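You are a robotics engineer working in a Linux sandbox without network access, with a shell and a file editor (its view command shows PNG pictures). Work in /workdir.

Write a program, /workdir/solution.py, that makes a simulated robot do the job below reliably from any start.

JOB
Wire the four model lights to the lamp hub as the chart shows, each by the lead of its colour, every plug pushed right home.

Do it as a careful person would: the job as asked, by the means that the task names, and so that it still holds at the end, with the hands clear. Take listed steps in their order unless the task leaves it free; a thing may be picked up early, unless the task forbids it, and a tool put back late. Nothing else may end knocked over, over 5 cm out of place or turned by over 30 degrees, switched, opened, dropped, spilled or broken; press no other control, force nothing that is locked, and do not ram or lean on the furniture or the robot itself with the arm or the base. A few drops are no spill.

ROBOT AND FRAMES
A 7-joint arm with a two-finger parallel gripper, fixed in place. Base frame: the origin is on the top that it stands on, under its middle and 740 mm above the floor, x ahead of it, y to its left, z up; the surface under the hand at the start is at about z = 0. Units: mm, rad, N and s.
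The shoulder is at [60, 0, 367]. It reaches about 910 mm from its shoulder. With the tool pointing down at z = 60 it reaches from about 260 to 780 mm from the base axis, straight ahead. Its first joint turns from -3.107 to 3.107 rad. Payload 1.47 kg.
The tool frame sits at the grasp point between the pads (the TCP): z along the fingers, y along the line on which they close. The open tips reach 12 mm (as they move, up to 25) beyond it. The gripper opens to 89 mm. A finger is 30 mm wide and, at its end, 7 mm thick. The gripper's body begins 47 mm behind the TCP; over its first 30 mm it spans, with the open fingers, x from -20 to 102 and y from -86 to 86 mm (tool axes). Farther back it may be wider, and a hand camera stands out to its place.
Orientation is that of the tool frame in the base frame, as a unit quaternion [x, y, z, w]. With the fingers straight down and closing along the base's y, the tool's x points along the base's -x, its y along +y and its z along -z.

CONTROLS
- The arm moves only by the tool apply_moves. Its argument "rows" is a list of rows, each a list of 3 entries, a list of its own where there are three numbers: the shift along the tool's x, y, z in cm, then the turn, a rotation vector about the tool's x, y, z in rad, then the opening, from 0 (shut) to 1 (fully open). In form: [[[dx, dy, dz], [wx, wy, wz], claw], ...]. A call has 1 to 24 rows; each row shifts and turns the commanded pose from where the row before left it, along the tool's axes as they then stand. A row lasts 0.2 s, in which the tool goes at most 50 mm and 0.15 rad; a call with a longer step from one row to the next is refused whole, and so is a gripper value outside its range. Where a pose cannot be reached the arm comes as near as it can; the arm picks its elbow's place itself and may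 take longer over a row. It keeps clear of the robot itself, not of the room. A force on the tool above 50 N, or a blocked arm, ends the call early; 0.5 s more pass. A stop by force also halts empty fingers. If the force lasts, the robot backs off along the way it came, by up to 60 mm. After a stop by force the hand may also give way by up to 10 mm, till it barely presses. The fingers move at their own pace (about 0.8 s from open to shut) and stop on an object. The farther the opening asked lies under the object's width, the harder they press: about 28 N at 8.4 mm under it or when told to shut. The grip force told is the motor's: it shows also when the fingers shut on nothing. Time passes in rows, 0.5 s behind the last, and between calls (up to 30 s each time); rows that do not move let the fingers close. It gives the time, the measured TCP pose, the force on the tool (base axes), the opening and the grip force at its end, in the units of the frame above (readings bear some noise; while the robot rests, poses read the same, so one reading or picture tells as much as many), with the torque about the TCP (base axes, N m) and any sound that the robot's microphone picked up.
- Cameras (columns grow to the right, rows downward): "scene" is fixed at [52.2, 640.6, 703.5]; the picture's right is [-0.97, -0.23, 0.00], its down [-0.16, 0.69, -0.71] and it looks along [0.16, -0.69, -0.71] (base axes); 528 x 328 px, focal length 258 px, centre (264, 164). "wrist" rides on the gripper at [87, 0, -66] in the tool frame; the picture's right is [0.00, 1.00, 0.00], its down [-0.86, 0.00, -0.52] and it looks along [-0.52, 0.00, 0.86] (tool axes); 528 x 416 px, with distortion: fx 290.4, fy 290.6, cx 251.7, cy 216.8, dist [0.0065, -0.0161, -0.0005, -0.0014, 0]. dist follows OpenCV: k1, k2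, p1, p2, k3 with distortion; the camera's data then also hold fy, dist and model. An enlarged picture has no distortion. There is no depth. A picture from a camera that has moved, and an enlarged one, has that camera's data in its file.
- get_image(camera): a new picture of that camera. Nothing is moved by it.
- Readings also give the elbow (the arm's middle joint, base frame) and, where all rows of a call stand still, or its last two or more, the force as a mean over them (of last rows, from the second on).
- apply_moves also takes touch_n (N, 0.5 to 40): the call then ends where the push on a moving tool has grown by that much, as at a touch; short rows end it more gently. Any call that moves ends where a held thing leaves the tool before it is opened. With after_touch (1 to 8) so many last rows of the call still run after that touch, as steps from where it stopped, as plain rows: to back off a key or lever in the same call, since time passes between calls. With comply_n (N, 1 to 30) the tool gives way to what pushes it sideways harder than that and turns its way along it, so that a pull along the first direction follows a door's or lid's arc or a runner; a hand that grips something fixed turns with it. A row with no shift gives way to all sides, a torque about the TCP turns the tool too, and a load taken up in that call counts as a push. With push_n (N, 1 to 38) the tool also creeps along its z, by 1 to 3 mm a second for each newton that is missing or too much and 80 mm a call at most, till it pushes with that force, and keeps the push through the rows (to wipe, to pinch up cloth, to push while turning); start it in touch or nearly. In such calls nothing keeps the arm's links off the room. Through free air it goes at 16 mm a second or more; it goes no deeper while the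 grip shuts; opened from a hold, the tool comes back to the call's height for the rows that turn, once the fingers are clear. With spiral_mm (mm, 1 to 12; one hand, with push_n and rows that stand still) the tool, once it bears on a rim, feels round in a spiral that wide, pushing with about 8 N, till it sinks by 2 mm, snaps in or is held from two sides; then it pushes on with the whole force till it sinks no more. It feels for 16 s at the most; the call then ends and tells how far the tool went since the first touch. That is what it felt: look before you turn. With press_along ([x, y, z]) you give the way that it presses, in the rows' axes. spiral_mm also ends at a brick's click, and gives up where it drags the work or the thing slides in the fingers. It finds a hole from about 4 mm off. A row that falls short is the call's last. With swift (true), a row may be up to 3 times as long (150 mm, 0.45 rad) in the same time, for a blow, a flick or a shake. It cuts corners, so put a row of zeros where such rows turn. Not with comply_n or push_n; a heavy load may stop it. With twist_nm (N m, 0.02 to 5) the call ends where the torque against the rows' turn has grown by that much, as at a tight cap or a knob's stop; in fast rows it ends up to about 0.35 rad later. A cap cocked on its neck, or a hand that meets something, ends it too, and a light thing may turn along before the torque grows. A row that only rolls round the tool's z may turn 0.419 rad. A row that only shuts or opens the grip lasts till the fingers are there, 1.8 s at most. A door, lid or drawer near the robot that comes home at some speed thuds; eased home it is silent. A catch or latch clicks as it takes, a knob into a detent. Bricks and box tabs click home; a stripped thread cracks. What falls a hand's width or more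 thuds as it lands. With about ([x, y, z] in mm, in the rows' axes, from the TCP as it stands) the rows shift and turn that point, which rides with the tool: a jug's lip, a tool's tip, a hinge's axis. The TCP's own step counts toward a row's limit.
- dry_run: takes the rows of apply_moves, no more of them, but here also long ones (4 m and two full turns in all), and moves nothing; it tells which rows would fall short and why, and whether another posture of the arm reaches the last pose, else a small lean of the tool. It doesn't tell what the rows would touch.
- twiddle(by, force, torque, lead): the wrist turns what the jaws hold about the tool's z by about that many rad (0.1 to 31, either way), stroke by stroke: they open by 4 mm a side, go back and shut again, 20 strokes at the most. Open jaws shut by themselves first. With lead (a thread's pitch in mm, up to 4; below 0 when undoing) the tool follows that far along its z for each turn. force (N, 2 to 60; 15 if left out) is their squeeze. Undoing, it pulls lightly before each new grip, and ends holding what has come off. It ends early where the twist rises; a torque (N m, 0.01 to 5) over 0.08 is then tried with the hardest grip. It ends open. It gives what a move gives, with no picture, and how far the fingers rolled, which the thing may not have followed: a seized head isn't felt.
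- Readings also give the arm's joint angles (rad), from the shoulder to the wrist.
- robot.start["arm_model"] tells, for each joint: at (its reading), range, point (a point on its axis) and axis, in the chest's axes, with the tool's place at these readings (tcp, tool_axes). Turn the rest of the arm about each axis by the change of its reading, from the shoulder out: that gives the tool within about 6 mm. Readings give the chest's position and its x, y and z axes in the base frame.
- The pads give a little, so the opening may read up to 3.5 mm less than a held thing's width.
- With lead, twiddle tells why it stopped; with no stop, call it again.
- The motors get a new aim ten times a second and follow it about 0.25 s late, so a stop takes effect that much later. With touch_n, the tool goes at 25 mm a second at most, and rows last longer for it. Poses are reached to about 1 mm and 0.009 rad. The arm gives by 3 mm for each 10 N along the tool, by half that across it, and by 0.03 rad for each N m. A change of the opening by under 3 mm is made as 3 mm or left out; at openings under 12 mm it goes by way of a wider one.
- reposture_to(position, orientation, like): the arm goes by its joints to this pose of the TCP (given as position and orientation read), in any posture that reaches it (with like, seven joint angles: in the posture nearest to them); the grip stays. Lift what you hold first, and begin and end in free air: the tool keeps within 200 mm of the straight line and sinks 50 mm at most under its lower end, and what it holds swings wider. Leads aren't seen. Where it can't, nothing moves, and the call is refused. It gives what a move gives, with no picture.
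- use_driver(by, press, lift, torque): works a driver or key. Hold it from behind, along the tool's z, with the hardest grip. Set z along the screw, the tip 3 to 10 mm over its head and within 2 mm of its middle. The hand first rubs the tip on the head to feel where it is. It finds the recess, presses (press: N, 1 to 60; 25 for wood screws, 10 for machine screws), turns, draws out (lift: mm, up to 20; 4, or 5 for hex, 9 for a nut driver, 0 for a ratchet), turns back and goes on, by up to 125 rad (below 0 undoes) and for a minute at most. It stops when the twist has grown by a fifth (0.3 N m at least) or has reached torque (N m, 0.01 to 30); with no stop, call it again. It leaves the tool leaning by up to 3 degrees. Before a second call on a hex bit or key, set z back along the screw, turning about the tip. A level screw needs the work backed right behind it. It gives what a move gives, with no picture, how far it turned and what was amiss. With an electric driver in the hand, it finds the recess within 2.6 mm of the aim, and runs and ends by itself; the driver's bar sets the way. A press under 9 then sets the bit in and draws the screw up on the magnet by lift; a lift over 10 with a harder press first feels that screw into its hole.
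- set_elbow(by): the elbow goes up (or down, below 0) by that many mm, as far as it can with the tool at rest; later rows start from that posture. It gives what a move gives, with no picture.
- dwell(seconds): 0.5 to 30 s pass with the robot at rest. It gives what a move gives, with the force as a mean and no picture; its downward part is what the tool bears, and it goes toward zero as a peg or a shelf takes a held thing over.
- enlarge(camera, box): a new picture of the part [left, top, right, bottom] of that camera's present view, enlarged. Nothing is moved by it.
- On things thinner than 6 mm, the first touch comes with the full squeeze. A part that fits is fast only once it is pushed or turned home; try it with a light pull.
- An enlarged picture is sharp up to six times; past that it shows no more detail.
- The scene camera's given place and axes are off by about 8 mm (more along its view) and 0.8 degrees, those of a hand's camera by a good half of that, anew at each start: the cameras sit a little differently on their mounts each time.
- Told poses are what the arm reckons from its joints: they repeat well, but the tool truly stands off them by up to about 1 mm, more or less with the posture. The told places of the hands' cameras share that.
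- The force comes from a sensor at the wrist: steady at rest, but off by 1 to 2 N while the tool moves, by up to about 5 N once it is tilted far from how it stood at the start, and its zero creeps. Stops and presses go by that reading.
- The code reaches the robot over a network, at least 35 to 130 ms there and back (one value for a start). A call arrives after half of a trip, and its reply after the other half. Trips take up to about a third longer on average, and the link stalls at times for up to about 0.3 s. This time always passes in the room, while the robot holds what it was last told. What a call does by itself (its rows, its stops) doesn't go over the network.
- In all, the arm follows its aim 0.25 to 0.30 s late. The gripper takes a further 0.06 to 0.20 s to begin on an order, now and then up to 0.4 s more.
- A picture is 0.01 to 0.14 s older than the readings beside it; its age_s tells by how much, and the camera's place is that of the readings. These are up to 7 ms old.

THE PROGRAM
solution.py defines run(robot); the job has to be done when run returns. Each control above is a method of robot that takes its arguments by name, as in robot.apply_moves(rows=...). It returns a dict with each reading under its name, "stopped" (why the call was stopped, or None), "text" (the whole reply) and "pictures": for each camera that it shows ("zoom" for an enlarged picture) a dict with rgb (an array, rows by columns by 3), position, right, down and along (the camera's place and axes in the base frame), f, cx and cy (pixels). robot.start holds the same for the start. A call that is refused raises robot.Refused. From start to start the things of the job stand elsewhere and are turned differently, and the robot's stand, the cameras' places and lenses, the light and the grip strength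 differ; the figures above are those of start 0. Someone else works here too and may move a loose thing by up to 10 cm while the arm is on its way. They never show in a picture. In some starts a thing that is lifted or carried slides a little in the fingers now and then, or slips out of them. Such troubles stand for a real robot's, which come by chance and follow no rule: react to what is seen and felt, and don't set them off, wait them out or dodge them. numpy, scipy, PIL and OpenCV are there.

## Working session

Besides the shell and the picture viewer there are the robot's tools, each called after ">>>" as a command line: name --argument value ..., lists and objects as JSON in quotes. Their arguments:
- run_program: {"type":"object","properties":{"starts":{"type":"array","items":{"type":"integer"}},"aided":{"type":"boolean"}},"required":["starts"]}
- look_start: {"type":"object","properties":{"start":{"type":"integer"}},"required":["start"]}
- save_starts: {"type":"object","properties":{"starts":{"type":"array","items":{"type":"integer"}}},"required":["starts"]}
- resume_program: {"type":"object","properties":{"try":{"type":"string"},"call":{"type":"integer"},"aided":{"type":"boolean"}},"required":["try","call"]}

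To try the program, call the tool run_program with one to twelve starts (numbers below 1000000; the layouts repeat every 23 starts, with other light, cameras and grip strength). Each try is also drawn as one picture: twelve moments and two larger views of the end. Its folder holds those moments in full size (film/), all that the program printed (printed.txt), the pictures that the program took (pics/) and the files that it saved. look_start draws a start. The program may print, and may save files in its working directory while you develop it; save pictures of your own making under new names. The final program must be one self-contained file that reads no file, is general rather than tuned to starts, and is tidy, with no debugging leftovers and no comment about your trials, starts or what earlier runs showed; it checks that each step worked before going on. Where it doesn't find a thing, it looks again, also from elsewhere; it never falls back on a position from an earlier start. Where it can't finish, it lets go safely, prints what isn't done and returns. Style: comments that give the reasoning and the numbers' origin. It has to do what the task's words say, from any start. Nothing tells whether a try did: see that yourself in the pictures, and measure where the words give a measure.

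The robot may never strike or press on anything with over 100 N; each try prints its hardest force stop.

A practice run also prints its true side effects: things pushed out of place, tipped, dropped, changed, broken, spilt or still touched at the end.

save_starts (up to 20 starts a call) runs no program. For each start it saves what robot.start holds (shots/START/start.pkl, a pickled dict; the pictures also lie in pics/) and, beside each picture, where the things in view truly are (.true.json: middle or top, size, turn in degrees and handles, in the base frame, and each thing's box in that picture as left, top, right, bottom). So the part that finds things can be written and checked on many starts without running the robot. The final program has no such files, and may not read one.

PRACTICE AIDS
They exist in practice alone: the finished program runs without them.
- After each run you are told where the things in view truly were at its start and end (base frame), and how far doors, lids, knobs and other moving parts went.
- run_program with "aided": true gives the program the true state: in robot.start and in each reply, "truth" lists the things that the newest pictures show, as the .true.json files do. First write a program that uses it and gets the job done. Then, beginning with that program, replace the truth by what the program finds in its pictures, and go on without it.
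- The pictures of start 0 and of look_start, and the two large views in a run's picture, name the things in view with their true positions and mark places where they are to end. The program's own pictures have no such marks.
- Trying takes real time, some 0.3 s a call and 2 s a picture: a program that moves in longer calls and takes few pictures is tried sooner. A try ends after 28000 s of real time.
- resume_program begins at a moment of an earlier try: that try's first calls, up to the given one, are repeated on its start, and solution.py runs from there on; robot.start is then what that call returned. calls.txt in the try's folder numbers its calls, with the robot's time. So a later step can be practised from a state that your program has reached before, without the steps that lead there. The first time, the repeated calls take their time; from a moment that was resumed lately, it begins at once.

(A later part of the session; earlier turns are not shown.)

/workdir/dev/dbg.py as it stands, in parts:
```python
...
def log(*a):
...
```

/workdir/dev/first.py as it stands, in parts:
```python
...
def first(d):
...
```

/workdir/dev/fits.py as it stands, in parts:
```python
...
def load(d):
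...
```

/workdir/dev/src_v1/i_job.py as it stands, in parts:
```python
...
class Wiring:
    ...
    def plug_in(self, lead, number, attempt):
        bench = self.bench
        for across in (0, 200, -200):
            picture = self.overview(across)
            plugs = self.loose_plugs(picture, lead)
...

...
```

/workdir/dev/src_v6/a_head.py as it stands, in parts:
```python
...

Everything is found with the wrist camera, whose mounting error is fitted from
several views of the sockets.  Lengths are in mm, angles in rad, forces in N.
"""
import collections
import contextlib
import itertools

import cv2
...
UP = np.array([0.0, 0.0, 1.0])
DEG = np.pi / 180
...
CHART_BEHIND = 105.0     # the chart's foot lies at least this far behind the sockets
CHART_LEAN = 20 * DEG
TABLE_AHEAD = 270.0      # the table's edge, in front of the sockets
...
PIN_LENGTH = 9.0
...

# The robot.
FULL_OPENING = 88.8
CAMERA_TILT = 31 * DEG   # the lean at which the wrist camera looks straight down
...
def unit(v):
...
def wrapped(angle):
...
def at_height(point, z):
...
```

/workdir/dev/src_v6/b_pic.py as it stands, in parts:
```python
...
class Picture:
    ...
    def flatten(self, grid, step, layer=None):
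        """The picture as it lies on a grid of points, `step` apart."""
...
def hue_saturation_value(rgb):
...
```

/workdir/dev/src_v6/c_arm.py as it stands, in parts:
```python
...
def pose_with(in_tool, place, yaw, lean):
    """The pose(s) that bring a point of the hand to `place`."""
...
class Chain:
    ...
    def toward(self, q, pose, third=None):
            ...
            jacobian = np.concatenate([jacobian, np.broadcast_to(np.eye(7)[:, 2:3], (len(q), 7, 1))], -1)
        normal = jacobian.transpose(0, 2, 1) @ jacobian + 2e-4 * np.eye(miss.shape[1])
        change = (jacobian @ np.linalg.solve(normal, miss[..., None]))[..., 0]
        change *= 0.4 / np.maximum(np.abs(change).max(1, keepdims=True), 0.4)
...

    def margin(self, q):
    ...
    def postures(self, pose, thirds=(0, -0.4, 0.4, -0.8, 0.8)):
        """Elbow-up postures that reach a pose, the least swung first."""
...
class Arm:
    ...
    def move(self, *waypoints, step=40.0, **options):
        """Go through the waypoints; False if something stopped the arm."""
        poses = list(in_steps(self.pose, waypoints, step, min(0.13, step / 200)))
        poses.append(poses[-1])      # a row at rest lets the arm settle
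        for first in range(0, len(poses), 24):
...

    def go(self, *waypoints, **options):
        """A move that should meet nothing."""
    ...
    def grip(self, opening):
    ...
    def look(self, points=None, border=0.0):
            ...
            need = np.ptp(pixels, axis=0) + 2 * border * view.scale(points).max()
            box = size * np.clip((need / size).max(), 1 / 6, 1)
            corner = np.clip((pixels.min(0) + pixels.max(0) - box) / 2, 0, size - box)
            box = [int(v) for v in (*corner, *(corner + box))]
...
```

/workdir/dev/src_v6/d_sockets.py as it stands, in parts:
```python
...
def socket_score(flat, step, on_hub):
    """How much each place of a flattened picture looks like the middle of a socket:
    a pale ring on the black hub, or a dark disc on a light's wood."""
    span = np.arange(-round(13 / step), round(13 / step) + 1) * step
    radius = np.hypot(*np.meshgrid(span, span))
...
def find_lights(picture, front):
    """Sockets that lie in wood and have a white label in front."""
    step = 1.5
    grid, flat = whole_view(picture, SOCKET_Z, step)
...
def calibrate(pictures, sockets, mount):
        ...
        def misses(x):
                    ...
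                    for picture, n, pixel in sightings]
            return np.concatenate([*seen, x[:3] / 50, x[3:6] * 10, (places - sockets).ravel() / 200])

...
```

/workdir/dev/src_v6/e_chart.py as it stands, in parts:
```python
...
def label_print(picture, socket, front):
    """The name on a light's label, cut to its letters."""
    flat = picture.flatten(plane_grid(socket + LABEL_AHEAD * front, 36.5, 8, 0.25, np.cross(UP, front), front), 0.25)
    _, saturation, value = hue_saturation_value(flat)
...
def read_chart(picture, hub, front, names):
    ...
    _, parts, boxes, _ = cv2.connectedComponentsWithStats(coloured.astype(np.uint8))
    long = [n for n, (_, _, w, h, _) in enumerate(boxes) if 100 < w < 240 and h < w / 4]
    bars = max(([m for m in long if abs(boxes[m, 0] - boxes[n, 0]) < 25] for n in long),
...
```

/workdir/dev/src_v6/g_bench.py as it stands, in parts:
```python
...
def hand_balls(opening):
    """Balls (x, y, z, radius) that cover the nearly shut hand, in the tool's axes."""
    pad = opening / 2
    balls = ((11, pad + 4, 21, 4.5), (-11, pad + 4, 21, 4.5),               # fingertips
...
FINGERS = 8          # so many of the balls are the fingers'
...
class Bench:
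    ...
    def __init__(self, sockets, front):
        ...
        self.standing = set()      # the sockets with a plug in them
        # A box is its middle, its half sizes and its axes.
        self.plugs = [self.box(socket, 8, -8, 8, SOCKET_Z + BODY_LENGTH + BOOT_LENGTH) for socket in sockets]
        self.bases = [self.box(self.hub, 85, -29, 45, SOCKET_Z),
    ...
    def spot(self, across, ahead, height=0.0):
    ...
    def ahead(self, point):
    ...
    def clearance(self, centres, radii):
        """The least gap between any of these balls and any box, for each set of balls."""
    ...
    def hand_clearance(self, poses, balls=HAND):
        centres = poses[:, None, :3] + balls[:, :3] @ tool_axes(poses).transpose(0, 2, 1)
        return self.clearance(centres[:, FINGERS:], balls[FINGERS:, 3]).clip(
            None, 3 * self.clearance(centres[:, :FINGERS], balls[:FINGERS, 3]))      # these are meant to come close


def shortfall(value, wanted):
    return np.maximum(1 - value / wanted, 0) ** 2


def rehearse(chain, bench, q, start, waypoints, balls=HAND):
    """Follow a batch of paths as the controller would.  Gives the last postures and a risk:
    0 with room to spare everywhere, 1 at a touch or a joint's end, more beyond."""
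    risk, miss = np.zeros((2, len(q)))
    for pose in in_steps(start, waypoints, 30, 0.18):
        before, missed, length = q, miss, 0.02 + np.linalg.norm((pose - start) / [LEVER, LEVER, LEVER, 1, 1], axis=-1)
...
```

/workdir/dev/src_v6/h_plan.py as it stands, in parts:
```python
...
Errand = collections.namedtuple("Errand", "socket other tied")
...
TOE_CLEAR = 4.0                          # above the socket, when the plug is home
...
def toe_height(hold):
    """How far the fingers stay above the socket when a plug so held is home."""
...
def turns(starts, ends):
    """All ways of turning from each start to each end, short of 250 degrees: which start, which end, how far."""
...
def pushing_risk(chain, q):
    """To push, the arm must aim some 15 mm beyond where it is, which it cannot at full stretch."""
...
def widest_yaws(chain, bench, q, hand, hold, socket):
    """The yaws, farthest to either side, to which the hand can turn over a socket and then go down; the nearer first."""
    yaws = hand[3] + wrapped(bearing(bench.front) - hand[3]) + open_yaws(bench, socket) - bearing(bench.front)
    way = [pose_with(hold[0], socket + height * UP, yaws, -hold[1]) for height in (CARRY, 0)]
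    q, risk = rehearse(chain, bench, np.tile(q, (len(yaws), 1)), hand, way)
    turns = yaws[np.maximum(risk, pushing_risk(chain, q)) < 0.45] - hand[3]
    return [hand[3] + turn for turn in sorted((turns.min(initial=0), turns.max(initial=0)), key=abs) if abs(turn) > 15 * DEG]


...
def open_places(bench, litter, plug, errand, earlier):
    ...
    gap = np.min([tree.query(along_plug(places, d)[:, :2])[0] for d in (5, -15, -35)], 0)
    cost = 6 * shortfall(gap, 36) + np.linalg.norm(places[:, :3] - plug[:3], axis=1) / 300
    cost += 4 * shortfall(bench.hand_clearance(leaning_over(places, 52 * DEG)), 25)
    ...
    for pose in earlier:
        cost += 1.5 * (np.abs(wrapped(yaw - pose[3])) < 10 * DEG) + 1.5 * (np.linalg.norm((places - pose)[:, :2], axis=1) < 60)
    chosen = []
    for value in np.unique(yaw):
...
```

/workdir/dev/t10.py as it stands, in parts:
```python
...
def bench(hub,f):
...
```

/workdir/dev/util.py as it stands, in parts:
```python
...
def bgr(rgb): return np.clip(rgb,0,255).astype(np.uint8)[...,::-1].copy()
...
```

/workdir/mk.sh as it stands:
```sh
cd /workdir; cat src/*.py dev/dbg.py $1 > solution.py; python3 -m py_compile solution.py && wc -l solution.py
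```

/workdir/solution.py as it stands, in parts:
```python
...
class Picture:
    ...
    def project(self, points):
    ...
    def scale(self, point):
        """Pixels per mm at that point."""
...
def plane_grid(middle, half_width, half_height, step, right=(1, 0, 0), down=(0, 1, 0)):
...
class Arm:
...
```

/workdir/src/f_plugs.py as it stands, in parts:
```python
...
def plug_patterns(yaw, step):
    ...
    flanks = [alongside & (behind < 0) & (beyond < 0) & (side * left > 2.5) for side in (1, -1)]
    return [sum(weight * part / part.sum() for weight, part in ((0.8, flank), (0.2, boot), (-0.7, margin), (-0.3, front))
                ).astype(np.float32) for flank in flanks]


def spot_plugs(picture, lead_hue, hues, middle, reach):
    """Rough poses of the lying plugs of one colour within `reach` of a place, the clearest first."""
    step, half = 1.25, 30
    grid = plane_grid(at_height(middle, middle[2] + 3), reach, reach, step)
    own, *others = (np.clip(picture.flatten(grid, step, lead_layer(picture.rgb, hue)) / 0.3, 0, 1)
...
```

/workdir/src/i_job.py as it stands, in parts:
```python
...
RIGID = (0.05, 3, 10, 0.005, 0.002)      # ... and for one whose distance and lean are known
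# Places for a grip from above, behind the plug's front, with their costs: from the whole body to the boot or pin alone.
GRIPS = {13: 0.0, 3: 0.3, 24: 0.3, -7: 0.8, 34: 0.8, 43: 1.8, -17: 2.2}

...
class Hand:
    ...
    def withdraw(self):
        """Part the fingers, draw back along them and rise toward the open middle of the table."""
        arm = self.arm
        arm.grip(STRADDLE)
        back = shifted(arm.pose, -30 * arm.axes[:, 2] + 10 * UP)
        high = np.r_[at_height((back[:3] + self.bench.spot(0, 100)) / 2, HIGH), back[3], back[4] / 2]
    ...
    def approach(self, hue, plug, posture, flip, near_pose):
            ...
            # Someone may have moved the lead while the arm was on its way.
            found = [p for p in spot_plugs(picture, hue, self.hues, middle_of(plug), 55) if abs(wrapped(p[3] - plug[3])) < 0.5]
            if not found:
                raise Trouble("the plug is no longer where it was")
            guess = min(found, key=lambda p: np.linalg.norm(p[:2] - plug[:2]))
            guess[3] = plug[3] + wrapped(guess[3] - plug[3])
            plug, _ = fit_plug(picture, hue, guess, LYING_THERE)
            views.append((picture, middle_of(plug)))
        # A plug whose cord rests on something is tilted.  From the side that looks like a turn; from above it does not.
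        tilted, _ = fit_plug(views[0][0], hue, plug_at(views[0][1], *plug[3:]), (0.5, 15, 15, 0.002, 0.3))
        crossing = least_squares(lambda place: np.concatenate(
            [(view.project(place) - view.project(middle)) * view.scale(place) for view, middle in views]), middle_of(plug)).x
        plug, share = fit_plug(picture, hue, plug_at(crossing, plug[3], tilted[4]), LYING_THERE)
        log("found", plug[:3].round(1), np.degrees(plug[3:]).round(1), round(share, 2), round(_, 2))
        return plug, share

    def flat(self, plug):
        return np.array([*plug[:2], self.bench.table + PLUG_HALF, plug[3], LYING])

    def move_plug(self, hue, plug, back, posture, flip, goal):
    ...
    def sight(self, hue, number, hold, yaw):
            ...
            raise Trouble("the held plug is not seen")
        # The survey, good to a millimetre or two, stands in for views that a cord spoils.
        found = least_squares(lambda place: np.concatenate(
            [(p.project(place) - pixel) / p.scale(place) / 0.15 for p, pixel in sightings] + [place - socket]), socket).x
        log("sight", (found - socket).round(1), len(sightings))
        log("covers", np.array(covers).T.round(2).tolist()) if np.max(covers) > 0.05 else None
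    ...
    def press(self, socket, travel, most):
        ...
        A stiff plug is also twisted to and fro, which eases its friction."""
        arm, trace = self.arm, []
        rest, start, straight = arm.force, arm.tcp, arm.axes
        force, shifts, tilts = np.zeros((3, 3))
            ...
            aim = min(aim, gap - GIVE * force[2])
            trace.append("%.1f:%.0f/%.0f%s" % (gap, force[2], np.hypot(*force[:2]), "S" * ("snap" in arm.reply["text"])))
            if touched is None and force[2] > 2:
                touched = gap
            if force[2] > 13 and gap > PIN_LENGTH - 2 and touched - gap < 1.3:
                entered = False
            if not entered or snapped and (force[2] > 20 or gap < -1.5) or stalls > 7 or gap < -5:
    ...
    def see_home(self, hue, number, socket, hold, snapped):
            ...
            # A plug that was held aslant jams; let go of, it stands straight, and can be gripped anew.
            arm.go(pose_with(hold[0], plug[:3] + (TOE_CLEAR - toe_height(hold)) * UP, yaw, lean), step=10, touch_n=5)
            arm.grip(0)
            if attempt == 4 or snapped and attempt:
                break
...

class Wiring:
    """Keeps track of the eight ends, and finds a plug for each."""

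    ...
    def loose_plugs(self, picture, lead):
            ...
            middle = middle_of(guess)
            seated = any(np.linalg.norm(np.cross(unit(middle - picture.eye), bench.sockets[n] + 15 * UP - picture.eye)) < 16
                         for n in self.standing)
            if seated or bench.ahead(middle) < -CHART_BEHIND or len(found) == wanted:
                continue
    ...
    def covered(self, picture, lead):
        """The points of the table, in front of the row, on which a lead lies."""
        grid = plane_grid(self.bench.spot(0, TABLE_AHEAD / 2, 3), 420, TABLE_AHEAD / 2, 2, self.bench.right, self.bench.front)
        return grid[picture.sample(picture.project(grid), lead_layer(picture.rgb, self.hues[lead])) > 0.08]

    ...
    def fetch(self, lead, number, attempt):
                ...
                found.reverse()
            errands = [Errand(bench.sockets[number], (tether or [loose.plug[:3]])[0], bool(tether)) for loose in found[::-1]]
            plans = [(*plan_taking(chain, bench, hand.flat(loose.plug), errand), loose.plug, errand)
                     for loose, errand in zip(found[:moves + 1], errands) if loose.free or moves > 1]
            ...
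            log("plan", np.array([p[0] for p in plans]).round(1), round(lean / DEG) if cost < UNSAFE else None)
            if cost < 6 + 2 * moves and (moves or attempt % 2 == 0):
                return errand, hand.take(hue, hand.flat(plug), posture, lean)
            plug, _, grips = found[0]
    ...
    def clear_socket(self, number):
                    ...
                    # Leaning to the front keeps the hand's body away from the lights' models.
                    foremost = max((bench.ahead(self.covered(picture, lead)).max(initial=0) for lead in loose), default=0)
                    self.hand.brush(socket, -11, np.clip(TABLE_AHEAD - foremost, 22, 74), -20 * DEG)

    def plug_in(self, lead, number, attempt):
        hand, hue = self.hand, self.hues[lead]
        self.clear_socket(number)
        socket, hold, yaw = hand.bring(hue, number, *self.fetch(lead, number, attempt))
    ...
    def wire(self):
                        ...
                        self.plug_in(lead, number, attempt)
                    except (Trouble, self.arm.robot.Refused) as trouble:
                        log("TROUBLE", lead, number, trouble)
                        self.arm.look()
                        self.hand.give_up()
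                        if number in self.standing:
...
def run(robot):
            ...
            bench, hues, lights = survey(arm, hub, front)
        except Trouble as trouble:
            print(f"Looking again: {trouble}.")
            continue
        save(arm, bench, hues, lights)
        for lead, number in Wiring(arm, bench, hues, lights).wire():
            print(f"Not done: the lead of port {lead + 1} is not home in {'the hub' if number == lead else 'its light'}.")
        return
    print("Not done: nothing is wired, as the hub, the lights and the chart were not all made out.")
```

```bash
cd /workdir; sh mk.sh; for s in 56 60 65 72; do echo "## $s"; grep -B9 "no safe way to the socket" runs/047_start$s/log.txt | grep -v "loose\|check" | cut -c1-150; done; grep -h TROUBLE runs/04[247]_*/log.txt | cut -d' ' -f5- | sed -E 's/[0-9.]+/N/g' | sort | uniq -c | sort -rn
```

```text
1672 solution.py
## 56
[341] press 9.4:0/1 9.3:6/1 9.3:11/0 9.2:17/2
[348] press 9.3:1/0 9.2:6/1 9.1:12/1 9.2:17/2
[360] press 9.3:0/0 8.2:2/1 7.2:6/2 6.5:8/0 5.9:10/1 4.7:15/1 4.3:18/1 1.0:14/1S -0.1:18/1
[364] seated [ 0.   0.  -0.2] 0.88 True
[367] == 3 5
[377] plan [2.5] 52
[384] found [457.1   9.6   8.7] [298.6  87. ] 0.57 0.57
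[389] hold 0.1 13.3 [-0.   1.   0.5] [ 3.7  1.  39.8] 35.2 0.91
[389] TROUBLE 3 5 no safe way to the socket was found
## 60
[324] plan [100.] None
[324] moving 1.12 24 3.141592653589793 [570. -19.] [205. 250.]
[331] found [631.9  71.2   6.9] [205.   90.2] 1.0 1.0
[347] plan [  7.6 100. ] 45
[354] found [560.5 -11.8   5.7] [200.3  90.3] 1.0 0.93
[359] hold -0.0 13.2 [-0.   0.2  0.2] [ 5.6  0.2 37.9] 45.2 1.0
[359] TROUBLE 2 2 no safe way to the socket was found
## 65
[299] sight [-0.5  0.5  0.3] 3
[309] press 9.0:0/0 7.4:2/0 6.2:3/1 4.6:6/1 4.0:8/1 1.7:8/1 -0.4:7/1S -0.7:12/1
[313] seated [ 0.1  0.1 -0.1] 1.0 True
[316] == 1 1
[327] plan [4.6] 60
[334] found [375.9 343.7   6.2] [40.4 89.8] 1.0 0.93
[339] hold 0.0 13.2 [-0.   0.2  0.2] [-1.2  0.2 39. ] 29.7 0.95
[339] TROUBLE 1 1 no safe way to the socket was found
## 72
[700] seated [0.  0.1 0. ] 1.0 True
[703] == 1 4
[713] plan [4.1] 52
[720] found [300.3 429.    6.2] [30.3 89.9] 1.0 0.93
[725] hold -0.2 12.7 [-0.   0.4  0.3] [ 3.4  0.4 40. ] 38.1 0.89
[726] dry run refused 195.0
[727] dry run refused 205.0
[728] dry run refused 185.0
[728] TROUBLE 1 4 no safe way to the socket was found
     13 no safe way to the socket was found
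     13 no loose plug of the lead is in view
      9 the fingers have no room at the plug
      9 another lead's cord lies on the socket
      7 a finger came down on something
      6 the plug is not seen to lie on the table
      2 the plug does not stay where the hand can lean over it
      2 the fingers shut to N mm, not on a plug
      2 a move was stopped in row N: the force on the tool changed by as much as was asked
      1 the table was not felt
      1 the plug's cord hangs over the socket
```

```bash
cd /workdir; cat dev/x11.py dev/t34.py; python3 -c "import pyflakes; print('pyflakes')"; python3 -c "import pycodestyle; print('pcs')"; awk 'length>120 {print FILENAME": "FNR": "length}' src/*.py | wc -l
```

```text
def run(robot):
    arm=resumed(robot,0.0)
    print(arm.joints, arm.pose, arm.reply['elbow'])
from util import *
import pickle
g=src('abcdefgh'); globals().update(g); g['log']=print
d='runs/044_start52'
st=pickle.load(open(d+'/start.pkl','rb')); S=pickle.load(open(d+'/state_261.pkl','rb'))
chain=Chain(st); bench=Bench(S[2],S[3]); bench.standing|=S[6]
er=Errand(bench.sockets[5],bench.sockets[3],True)
plug=np.array([495.5,184.6,bench.table+6.5,31.7*DEG,LYING])
c,post,lean=plan_taking(chain,bench,plug,er); print(c,post,lean/DEG,bench.table)
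top=high_over(beside(bench,plug)); grasp=leaning_over(plug,lean)
q,risk=rehearse(chain,bench,post[None],top,[beside(bench,plug),shifted(grasp,40*UP),grasp]); print(q,risk,hold_of(grasp,plug))
hand=np.array([466.7,167.4,27,.56,1.05]); hold=(np.array([-.9,-.3,38.5]),29.7*DEG)
for q in (np.array([[-0.47,1.39,0.53,2.5,-0.38,-1.34,-0.89]]),q):
  cost,_,yaw=plan_insertion(chain,bench,q,hand,hold,er); print(cost[:4],yaw[:4]/DEG)
  start=hand
  for k,pose in enumerate(in_steps(hand,way_to_socket(bench,hand,hold,er,yaw[0]),30,.18)):
    before,length=q,0.02+np.linalg.norm((pose-start)/[LEVER,LEVER,LEVER,1,1])
    for _ in range(4):
        ch,miss=chain.toward(q,pose); q=q+ch
    _,_,pts,ax=chain.forward(q); fo=pts[:,5,None]-ax[:,4,None]*np.array([0,100,200])[:,None]
    if k<14: print(pose.round(1),q[0],bench.hand_clearance(pose[None]).round(),bench.clearance(fo,55).round(),(fo[...,2].min()-55).round(),chain.margin(q),miss.round(1),(np.abs(q-before).max()/length).round(1))
    start=pose
19Traceback (most recent call last):
  File "<string>", line 1, in <module>
    import pyflakes; print('pyflakes')
    ^^^^^^^^^^^^^^^
ModuleNotFoundError: No module named 'pyflakes'
Traceback (most recent call last):
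  File "<string>", line 1, in <module>
    import pycodestyle; print('pcs')
    ^^^^^^^^^^^^^^^^^^
ModuleNotFoundError: No module named 'pycodestyle'
```

```bash
cd /workdir; cat > dev/final.py <<'E'
# final.py: solution.py from src without the lines that only serve debugging
import glob,re,ast
out=[]
for f in sorted(glob.glob('src/*.py')):
    for l in open(f):
        if re.match(r'\s*(log|save|checkpoint)\(',l) or l.rstrip().endswith('# dbg'): continue
        out.append(l)
code=''.join(out).rstrip()+'\n'
open('solution.py','w').write(code)
tree=ast.parse(code)
for n,l in enumerate(code.split('\n'),1):
    if len(l)>120: print('long',n,len(l),l.strip()[:70])
names=[n.id for n in ast.walk(tree) if isinstance(n,ast.Name) and isinstance(n.ctx,ast.Load)]+[n.attr for n in ast.walk(tree) if isinstance(n,ast.Attribute)]
for n in ast.walk(tree):
    if isinstance(n,(ast.FunctionDef,ast.ClassDef)):
        if n.name not in names and n.name not in('run','__init__'): print('unused def',n.name)
        if isinstance(n,ast.FunctionDef):
            loads={x.id for x in ast.walk(n) if isinstance(x,ast.Name) and isinstance(x.ctx,ast.Load)}
            for x in ast.walk(n):
                if isinstance(x,ast.Name) and isinstance(x.ctx,ast.Store) and x.id not in loads and x.id!='_': print('unused local',n.name,x.id)
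                if isinstance(x,ast.arg) and x.arg not in loads and x.arg!='self': print('unused arg',n.name,x.arg)
for n in tree.body:
    if isinstance(n,ast.Assign):
        for t in ast.walk(n.targets[0]):
            if isinstance(t,ast.Name) and t.id not in names: print('unused const',t.id)
import builtins
defined={x.id for x in ast.walk(tree) if isinstance(x,ast.Name) and isinstance(x.ctx,ast.Store)}|{x.arg for x in ast.walk(tree) if isinstance(x,ast.arg)}|{x.name for x in ast.walk(tree) if isinstance(x,(ast.FunctionDef,ast.ClassDef,ast.ExceptHandler))}|{(a.asname or a.name) for x in ast.walk(tree) if isinstance(x,(ast.Import,ast.ImportFrom)) for a in x.names}|set(dir(builtins))
print('undefined',{n.id for n in ast.walk(tree) if isinstance(n,ast.Name)}-defined, len(code.split('\n')),'lines')
E
python3 - <<'E'
p='/workdir/src/i_job.py'; s=open(p).read()
def rep(a,b):
    global s
    assert s.count(a)==1,(s.count(a),a)
    s=s.replace(a,b)
rep("        arm, trace = self.arm, []\n","        arm = self.arm\n        trace = []  # dbg\n")
rep('''"S" * ("snap" in arm.reply["text"])))\n''','''"S" * ("snap" in arm.reply["text"])))  # dbg\n''')
rep("                        self.arm.look()\n","                        self.arm.look()  # dbg\n")
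open(p,'w').write(s)
E
python3 dev/final.py
```

```text
long 622 121 return [sum(weight * part / part.sum() for weight, part in ((0.8, flan
long 963 121 """The yaws, farthest to either side, to which the hand can turn over 
long 968 125 return [hand[3] + turn for turn in sorted((turns.min(initial=0), turns
long 1021 127 cost += 1.5 * (np.abs(wrapped(yaw - pose[3])) < 10 * DEG) + 1.5 * (np.
long 1185 127 found = [p for p in spot_plugs(picture, hue, self.hues, middle_of(plug
long 1195 125 [(view.project(place) - view.project(middle)) * view.scale(place) for 
long 1306 121 [(p.project(place) - pixel) / p.scale(place) / 0.15 for p, pixel in si
long 1466 124 seated = any(np.linalg.norm(np.cross(unit(middle - picture.eye), bench
long 1493 126 grid = plane_grid(self.bench.spot(0, TABLE_AHEAD / 2, 3), 420, TABLE_A
long 1518 125 errands = [Errand(bench.sockets[number], (tether or [loose.plug[:3]])[
long 1547 122 foremost = max((bench.ahead(self.covered(picture, lead)).max(initial=0
long 1602 122 print(f"Not done: the lead of port {lead + 1} is not home in {'the hub
undefined set() 1605 lines
```

```bash
cd /workdir; cat > dev/edit1.py <<'E'
def edit(p,pairs):
    p='/workdir/src/'+p; s=open(p).read()
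    for a,b in pairs:
        assert s.count(a)==1,(p,s.count(a),a)
        s=s.replace(a,b)
    open(p,'w').write(s)

edit('a_head.py',[
('''Everything is found with the wrist camera, whose mounting error is fitted from
several views of the sockets.  Lengths are in mm, angles in rad, forces in N.
''','''Everything is found with the wrist camera, whose mounting error is fitted from
several views of the sockets.  The chart and the labels are read by matching
their print.  Each plug is pushed until it snaps, let go, and its gap measured.

Lengths are in mm, angles in rad, forces in N.  A "cost" only ranks choices:
about 1 is a small drawback, about 5 a serious one.
'''),
("# The robot.\n","# The robot, from its description and its readings.\n"),
])

edit('c_arm.py',[
('''        normal = jacobian.transpose(0, 2, 1) @ jacobian + 2e-4 * np.eye(miss.shape[1])
''','''        # A little damping, and steps of 0.4 rad at most, keep this stable near singular postures.
        normal = jacobian.transpose(0, 2, 1) @ jacobian + 2e-4 * np.eye(miss.shape[1])
'''),
('''        """Go through the waypoints; False if something stopped the arm."""
''','''        """Go through the waypoints; False if something stopped the arm.
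        The robot takes 24 rows to a call, each of 50 mm and 0.15 rad at most."""
'''),
('''            box = size * np.clip((need / size).max(), 1 / 6, 1)
''','''            box = size * np.clip((need / size).max(), 1 / 6, 1)      # sharp up to six times
'''),
])

edit('d_sockets.py',[
('''    a pale ring on the black hub, or a dark disc on a light's wood."""
''','''    a pale ring round a 6.4 mm hole on the black hub, or a dark disc on a light's wood.
    The score is a correlation, so it does not depend on the light; red has the most contrast on wood."""
'''),
('''    """Sockets that lie in wood and have a white label in front."""
''','''    """Sockets that lie in wood (hue about 35 degrees) and have a white label in front."""
'''),
('''            return np.concatenate([*seen, x[:3] / 50,''','''            # Weak priors hold whatever the views leave open.
            return np.concatenate([*seen, x[:3] / 50,'''),
])

edit('e_chart.py',[
('''    """The name on a light's label, cut to its letters."""
''','''    """The name on a light's label (73 by 16 mm), cut to its letters."""
'''),
('''    long = [n for n,''','''    # A bar with the plugs drawn at its ends is some 170 mm long, and the name follows on its right.
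    long = [n for n,'''),
])

edit('f_plugs.py',[
('''    return [sum(weight * part / part.sum() for weight, part in ((0.8, flank), (0.2, boot), (-0.7, margin), (-0.3, front))
                ).astype(np.float32) for flank in flanks]
''','''    rest = 0.2 * boot / boot.sum() - 0.7 * margin / margin.sum() - 0.3 * front / front.sum()
    return [(0.8 * flank / flank.sum() + rest).astype(np.float32) for flank in flanks]
'''),
('''    """Rough poses of the lying plugs of one colour within `reach` of a place, the clearest first."""
''','''    """Rough poses of the lying plugs of one colour within `reach` of a place, the clearest first.
    A perfect plug scores 1; a cord, a quarter as wide, stays under 0.45."""
'''),
])

edit('g_bench.py',[
('''    """Balls (x, y, z, radius) that cover the nearly shut hand, in the tool's axes."""
''','''    """Balls (x, y, z, radius) that cover the nearly shut hand, in the tool's axes;
    from the gripper's description and its outline in the scene camera's pictures."""
'''),
('''        # A box is its middle, its half sizes and its axes.
''','''        # A box is its middle, its half sizes and its axes; the sizes are those measured in pictures.
'''),
('''        return self.clearance(centres[:, FINGERS:], balls[FINGERS:, 3]).clip(
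            None, 3 * self.clearance(centres[:, :FINGERS], balls[:FINGERS, 3]))      # these are meant to come close
''','''        fingers = self.clearance(centres[:, :FINGERS], balls[:FINGERS, 3])
        body = self.clearance(centres[:, FINGERS:], balls[FINGERS:, 3])
        return np.minimum(3 * fingers, body)      # the fingers are meant to come close
'''),
('''def shortfall(value, wanted):
''','''def shortfall(value, wanted):
    """0 if there is as much as is wanted, 1 if there is nothing."""
'''),
('''    0 with room to spare everywhere, 1 at a touch or a joint's end, more beyond."""
''','''    0 with room to spare everywhere, 1 at a touch or a joint's end, more beyond.
    The 14 mm to spare are twice the error of the arm's model."""
'''),
])

edit('h_plan.py',[
('''    """The yaws, farthest to either side, to which the hand can turn over a socket and then go down; the nearer first."""
''','''    """The farthest yaws to either side to which the hand can turn over a socket and go down; the nearer first."""
'''),
('''    turns = yaws[np.maximum(risk, pushing_risk(chain, q)) < 0.45] - hand[3]
    return [hand[3] + turn for turn in sorted((turns.min(initial=0), turns.max(initial=0)), key=abs) if abs(turn) > 15 * DEG]
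''','''    safe = yaws[np.maximum(risk, pushing_risk(chain, q)) < 0.45] - hand[3]
    widest = sorted((safe.min(initial=0), safe.max(initial=0)), key=abs)
    return [hand[3] + turn for turn in widest if abs(turn) > 15 * DEG]
'''),
('''        cost += 1.5 * (np.abs(wrapped(yaw - pose[3])) < 10 * DEG) + 1.5 * (np.linalg.norm((places - pose)[:, :2], axis=1) < 60)
''','''        cost += 1.5 * (np.abs(wrapped(yaw - pose[3])) < 10 * DEG)
        cost += 1.5 * (np.linalg.norm((places - pose)[:, :2], axis=1) < 60)
'''),
('''    cost = 6 * shortfall(gap, 36) + np''','''    # The parted fingers reach 20 mm to either side, and a plug settles up to 15 mm from where it is let go.
    cost = 6 * shortfall(gap, 36) + np'''),
])

edit('i_job.py',[
('''# Places for a grip from above, behind the plug's front, with their costs: from the whole body to the boot or pin alone.
''','''# Places for a grip from above, behind the plug's front, with their costs: the less is gripped, the dearer.
'''),
('''            found = [p for p in spot_plugs(picture, hue, self.hues, middle_of(plug), 55) if abs(wrapped(p[3] - plug[3])) < 0.5]
''','''            found = [p for p in spot_plugs(picture, hue, self.hues, middle_of(plug), 55)
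                     if abs(wrapped(p[3] - plug[3])) < 0.5]
'''),
('''            plug, _ = fit_plug(picture, hue, guess, LYING_THERE)
            views.append((picture, middle_of(plug)))
        # A plug whose cord rests on something is tilted.  From the side that looks like a turn; from above it does not.
        tilted, _ = fit_plug(views[0][0], hue, plug_at(views[0][1], *plug[3:]), (0.5, 15, 15, 0.002, 0.3))
        crossing = least_squares(lambda place: np.concatenate(
            [(view.project(place) - view.project(middle)) * view.scale(place) for view, middle in views]), middle_of(plug)).x
        plug, share = fit_plug(picture, hue, plug_at(crossing, plug[3], tilted[4]), LYING_THERE)
        log("found", plug[:3].round(1), np.degrees(plug[3:]).round(1), round(share, 2), round(_, 2))
''','''            plug, _ = fit_plug(picture, hue, guess, LYING_THERE)
            views.append((picture, middle_of(plug)))

        def misses(place):
            return np.concatenate([(view.project(place) - view.project(seen)) * view.scale(place)
                                   for view, seen in views])

        # A plug whose cord rests on something is tilted: from the side that looks like a turn, from above not.
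        tilted, _ = fit_plug(views[0][0], hue, plug_at(views[0][1], *plug[3:]), (0.5, 15, 15, 0.002, 0.3))
        middle = least_squares(misses, middle_of(plug)).x
        plug, share = fit_plug(picture, hue, plug_at(middle, plug[3], tilted[4]), LYING_THERE)
        log("found", plug[:3].round(1), np.degrees(plug[3:]).round(1), round(share, 2), round(_, 2))
'''),
('''    def flat(self, plug):
''','''    def flat(self, plug):
        """The pose that a plug would have flat on the table."""
'''),
('''        # The survey, good to a millimetre or two, stands in for views that a cord spoils.
        found = least_squares(lambda place: np.concatenate(
            [(p.project(place) - pixel) / p.scale(place) / 0.15 for p, pixel in sightings] + [place - socket]), socket).x
''','''
        def misses(place):      # a view is good to 0.15 mm; the survey, good to 1 mm, stands in for spoilt ones
            seen = [(view.project(place) - pixel) / view.scale(place) / 0.15 for view, pixel in sightings]
            return np.concatenate([*seen, place - socket])

        found = least_squares(misses, socket).x
'''),
('''            if force[2] > 13 and gap > PIN_LENGTH - 2 and touched - gap < 1.3:
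''','''            if force[2] > 13 and gap > PIN_LENGTH - 2 and touched - gap < 1.3:      # the pin stands on the rim
'''),
('''            arm.go(pose_with(hold[0], plug[:3] + (TOE_CLEAR - toe_height(hold)) * UP, yaw, lean), step=10, touch_n=5)
            arm.grip(0)
''','''            grasp = pose_with(hold[0], plug[:3] + (TOE_CLEAR - toe_height(hold)) * UP, yaw, lean)
            if not arm.move(grasp, step=10, touch_n=5):
                continue
            arm.grip(0)
'''),
('''            seated = any(np.linalg.norm(np.cross(unit(middle - picture.eye), bench.sockets[n] + 15 * UP - picture.eye)) < 16
                         for n in self.standing)
''','''            ray, bodies = unit(middle - picture.eye), bench.sockets[list(self.standing)] + 15 * UP
            seated = (np.linalg.norm(np.cross(ray, bodies - picture.eye), axis=1) < 16).any()
'''),
('''        grid = plane_grid(self.bench.spot(0, TABLE_AHEAD / 2, 3), 420, TABLE_AHEAD / 2, 2, self.bench.right, self.bench.front)
''','''        bench = self.bench
        grid = plane_grid(bench.spot(0, TABLE_AHEAD / 2, 3), 420, TABLE_AHEAD / 2, 2, bench.right, bench.front)
'''),
('''            errands = [Errand(bench.sockets[number], (tether or [loose.plug[:3]])[0], bool(tether)) for loose in found[::-1]]
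''','''            errands = [Errand(bench.sockets[number], (tether or [other.plug[:3]])[0], bool(tether))
                       for other in found[::-1]]
'''),
('''            if cost < 6 + 2 * moves and (moves or attempt % 2 == 0):
''','''            if cost < 6 + 2 * moves and (moves or attempt % 2 == 0):      # less choosy after each move
'''),
('''                    foremost = max((bench.ahead(self.covered(picture, lead)).max(initial=0) for lead in loose), default=0)
''','''                    foremost = max([0, *(bench.ahead(self.covered(picture, lead)).max(initial=0) for lead in loose)])
'''),
('''                    except (Trouble, self.arm.robot.Refused) as trouble:
                        log("TROUBLE", lead, number, trouble)
''','''                    except (Trouble, self.arm.robot.Refused, ValueError) as trouble:      # the last: nothing to fit
                        log("TROUBLE", lead, number, trouble)
                        print(f"Setback with {end_name(lead, number)}: {trouble}.")
'''),
('''        for lead, number in Wiring(arm, bench, hues, lights).wire():
            print(f"Not done: the lead of port {lead + 1} is not home in {'the hub' if number == lead else 'its light'}.")
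        return
''','''        undone = Wiring(arm, bench, hues, lights).wire()
        for end in undone:
            print(f"Not done: {end_name(*end)} is not home.")
        if not undone:
            print("Done: all eight plugs are home.")
        return
'''),
('''class Wiring:
''','''def end_name(lead, number):
    return f"lead {lead + 1}'s plug for {'the hub' if number == lead else 'its light'}"


class Wiring:
'''),
('''        except Trouble as trouble:
            print(f"Looking again''','''        except (Trouble, ValueError) as trouble:
            print(f"Looking again'''),
('''    def plug_in(self, lead, number, attempt):
''','''    def plug_in(self, lead, number, attempt):
        """One attempt at one end of a lead."""
'''),
])
E
python3 dev/edit1.py; sed -i 's/    if a\[0\] in ("TROUBLE",): print.*/    pass/' dev/dbg.py; python3 dev/final.py; sed -n '/def see_home/,/^def end_name/p' solution.py
```

```text
undefined set() 1644 lines
    def see_home(self, hue, number, socket, hold, snapped):
        """Let go of a plug in a socket and look whether it is right home; if not, push it there.
        One that snapped and yet stands high has a cord caught under it, and is pulled out again."""
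        arm = self.arm
        yaw, lean = arm.pose[3:]
        away = shifted(arm.pose, -45 * arm.axes[:, 2])
        for attempt in range(5):
            arm.grip(STRADDLE)
            with contextlib.suppress(Trouble):      # near full stretch the arm lags; the picture is good all the same
                arm.move(away, step=15)
            picture = arm.look(socket + 15 * UP, 28)
            # The near half of the rim shows in the same picture, which takes the arm's error out of the gap.
            middle, clear = fit_rim(picture, socket, number < 4, yaw + np.arange(-100, 101, 4) * DEG, 2)
            socket = middle if clear > 0.6 else socket
            plug, share = fit_standing(picture, hue, socket, yaw)
            gap = plug[2] - socket[2]
            if share < 0.5 and not snapped:
                raise Trouble("the plug does not stand in the socket")
            # The gap is seen to about 0.3 mm; in doubt, the plug is pushed once more.
            if gap < (1.0 if attempt else 0.5) or snapped and attempt and share < 0.55:
                return
            if attempt in (2, 3) and not snapped:
                # Flat on the ledge round the boot, the tips can push harder than a grip holds.
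                ledge = pose_with(TIP_MIDDLE, plug[:3] + (BODY_LENGTH + 3) * UP, yaw, 0)
                arm.go(shifted(ledge, 20 * (UP + heading(yaw))), ledge, step=10, touch_n=4)
                arm.grip(2 * BOOT_RADII[0] + 0.5)
                _, snapped = self.press(socket, min(gap, PIN_LENGTH - 5) + 3, LEDGE_PUSH)
                continue
            # A plug that was held aslant jams; let go of, it stands straight, and can be gripped anew.
            grasp = pose_with(hold[0], plug[:3] + (TOE_CLEAR - toe_height(hold)) * UP, yaw, lean)
            if not arm.move(grasp, step=10, touch_n=5):
                continue
            arm.grip(0)
            if attempt == 4 or snapped and attempt:
                break
            snapped |= self.press(socket, gap, PUSH)[1]
        arm.move(shifted(arm.pose, 30 * UP), step=3)
        raise Trouble("the plug would not go home")


def end_name(lead, number):
```

```bash
cd /workdir; cat > dev/edit2.py <<'E'
exec(open('dev/edit1.py').read().split("edit('a_head.py'")[0])
edit('i_job.py',[("snapped and attempt and share < 0.55","snapped and share < 0.55")])
edit('h_plan.py',[("# The parted fingers reach 20 mm to either side, and a plug settles up to 15 mm from where it is let go.",
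"# The parted fingers reach 19 mm to either side; nearly as much again allows for the plug's settling.")])
edit('g_bench.py',[("are twice the error","are about twice the error"),("from the gripper's description and its outline in the scene camera's pictures.","sized from the gripper's description and from pictures.")])
E
python3 dev/edit2.py; cat > dev/t44.py <<'E'
from fits import *
d='runs/047_start58'; cal,F,P=load(d)
pc=[int(c.split()[0]) for c in open(d+'/calls.txt') if c.split()[3] in('get_image','enlarge')]
p=P(max(k for k,c in enumerate(pc) if c<=44)); hub=cal[2][:4].mean(0); front=cal[3]
upward = np.cos(CHART_LEAN) * UP - np.sin(CHART_LEAN) * front
flat = p.flatten(plane_grid(at_height(hub - CHART_BEHIND * front, 0) + 140 * upward, 400, 190, 1, np.cross(UP, front), -upward), 1)
h,s,v=hue_saturation_value(flat); b=cv2.connectedComponentsWithStats(((s>.25)&(v>50)).astype(np.uint8))[2]; print([x[:4] for x in b if 100<x[2]<240])
cv2.imwrite('v/a.png',bgr(flat))
E
python3 dev/t44.py; python3 dev/final.py
```

```text
[array([274, 105, 155,  16], dtype=int32), array([272, 162, 157,  16], dtype=int32), array([269, 222, 160,  15], dtype=int32), array([265, 283, 165,  18], dtype=int32), array([554, 322, 105,  59], dtype=int32)]
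undefined set() 1644 lines
```

View /workdir/v/a.png

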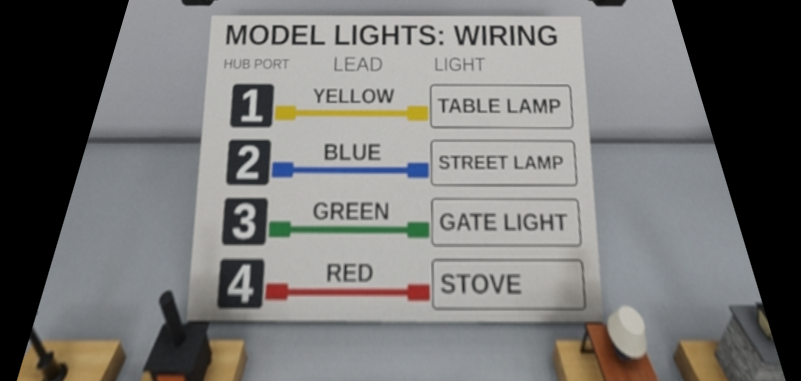

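```bash
cd /workdir; sed -i 's/some 170 mm long/some 160 mm long/' src/e_chart.py; python3 dev/final.py; grep -n "log(\|dbg\|trace\|pickle\|open(" solution.py; python3 -m py_compile solution.py; md5sum solution.py; ls runs | sed 's/.*start//' | sort -n | uniq | tr '\n' ' '
```

```text
undefined set() 1644 lines
7a7d432febd64f4dafb3812119c65097  solution.py
0 1 2 3 4 5 6 7 8 9 10 12 13 16 19 20 26 27 28 29 30 31 32 33 34 35 36 37 38 39 40 41 42 43 44 45 46 47 48 49 50 51 52 53 54 55 56 57 58 59 60 61 62 63 64 65 66 67 68 69 70 71 72 74 92 93 
```

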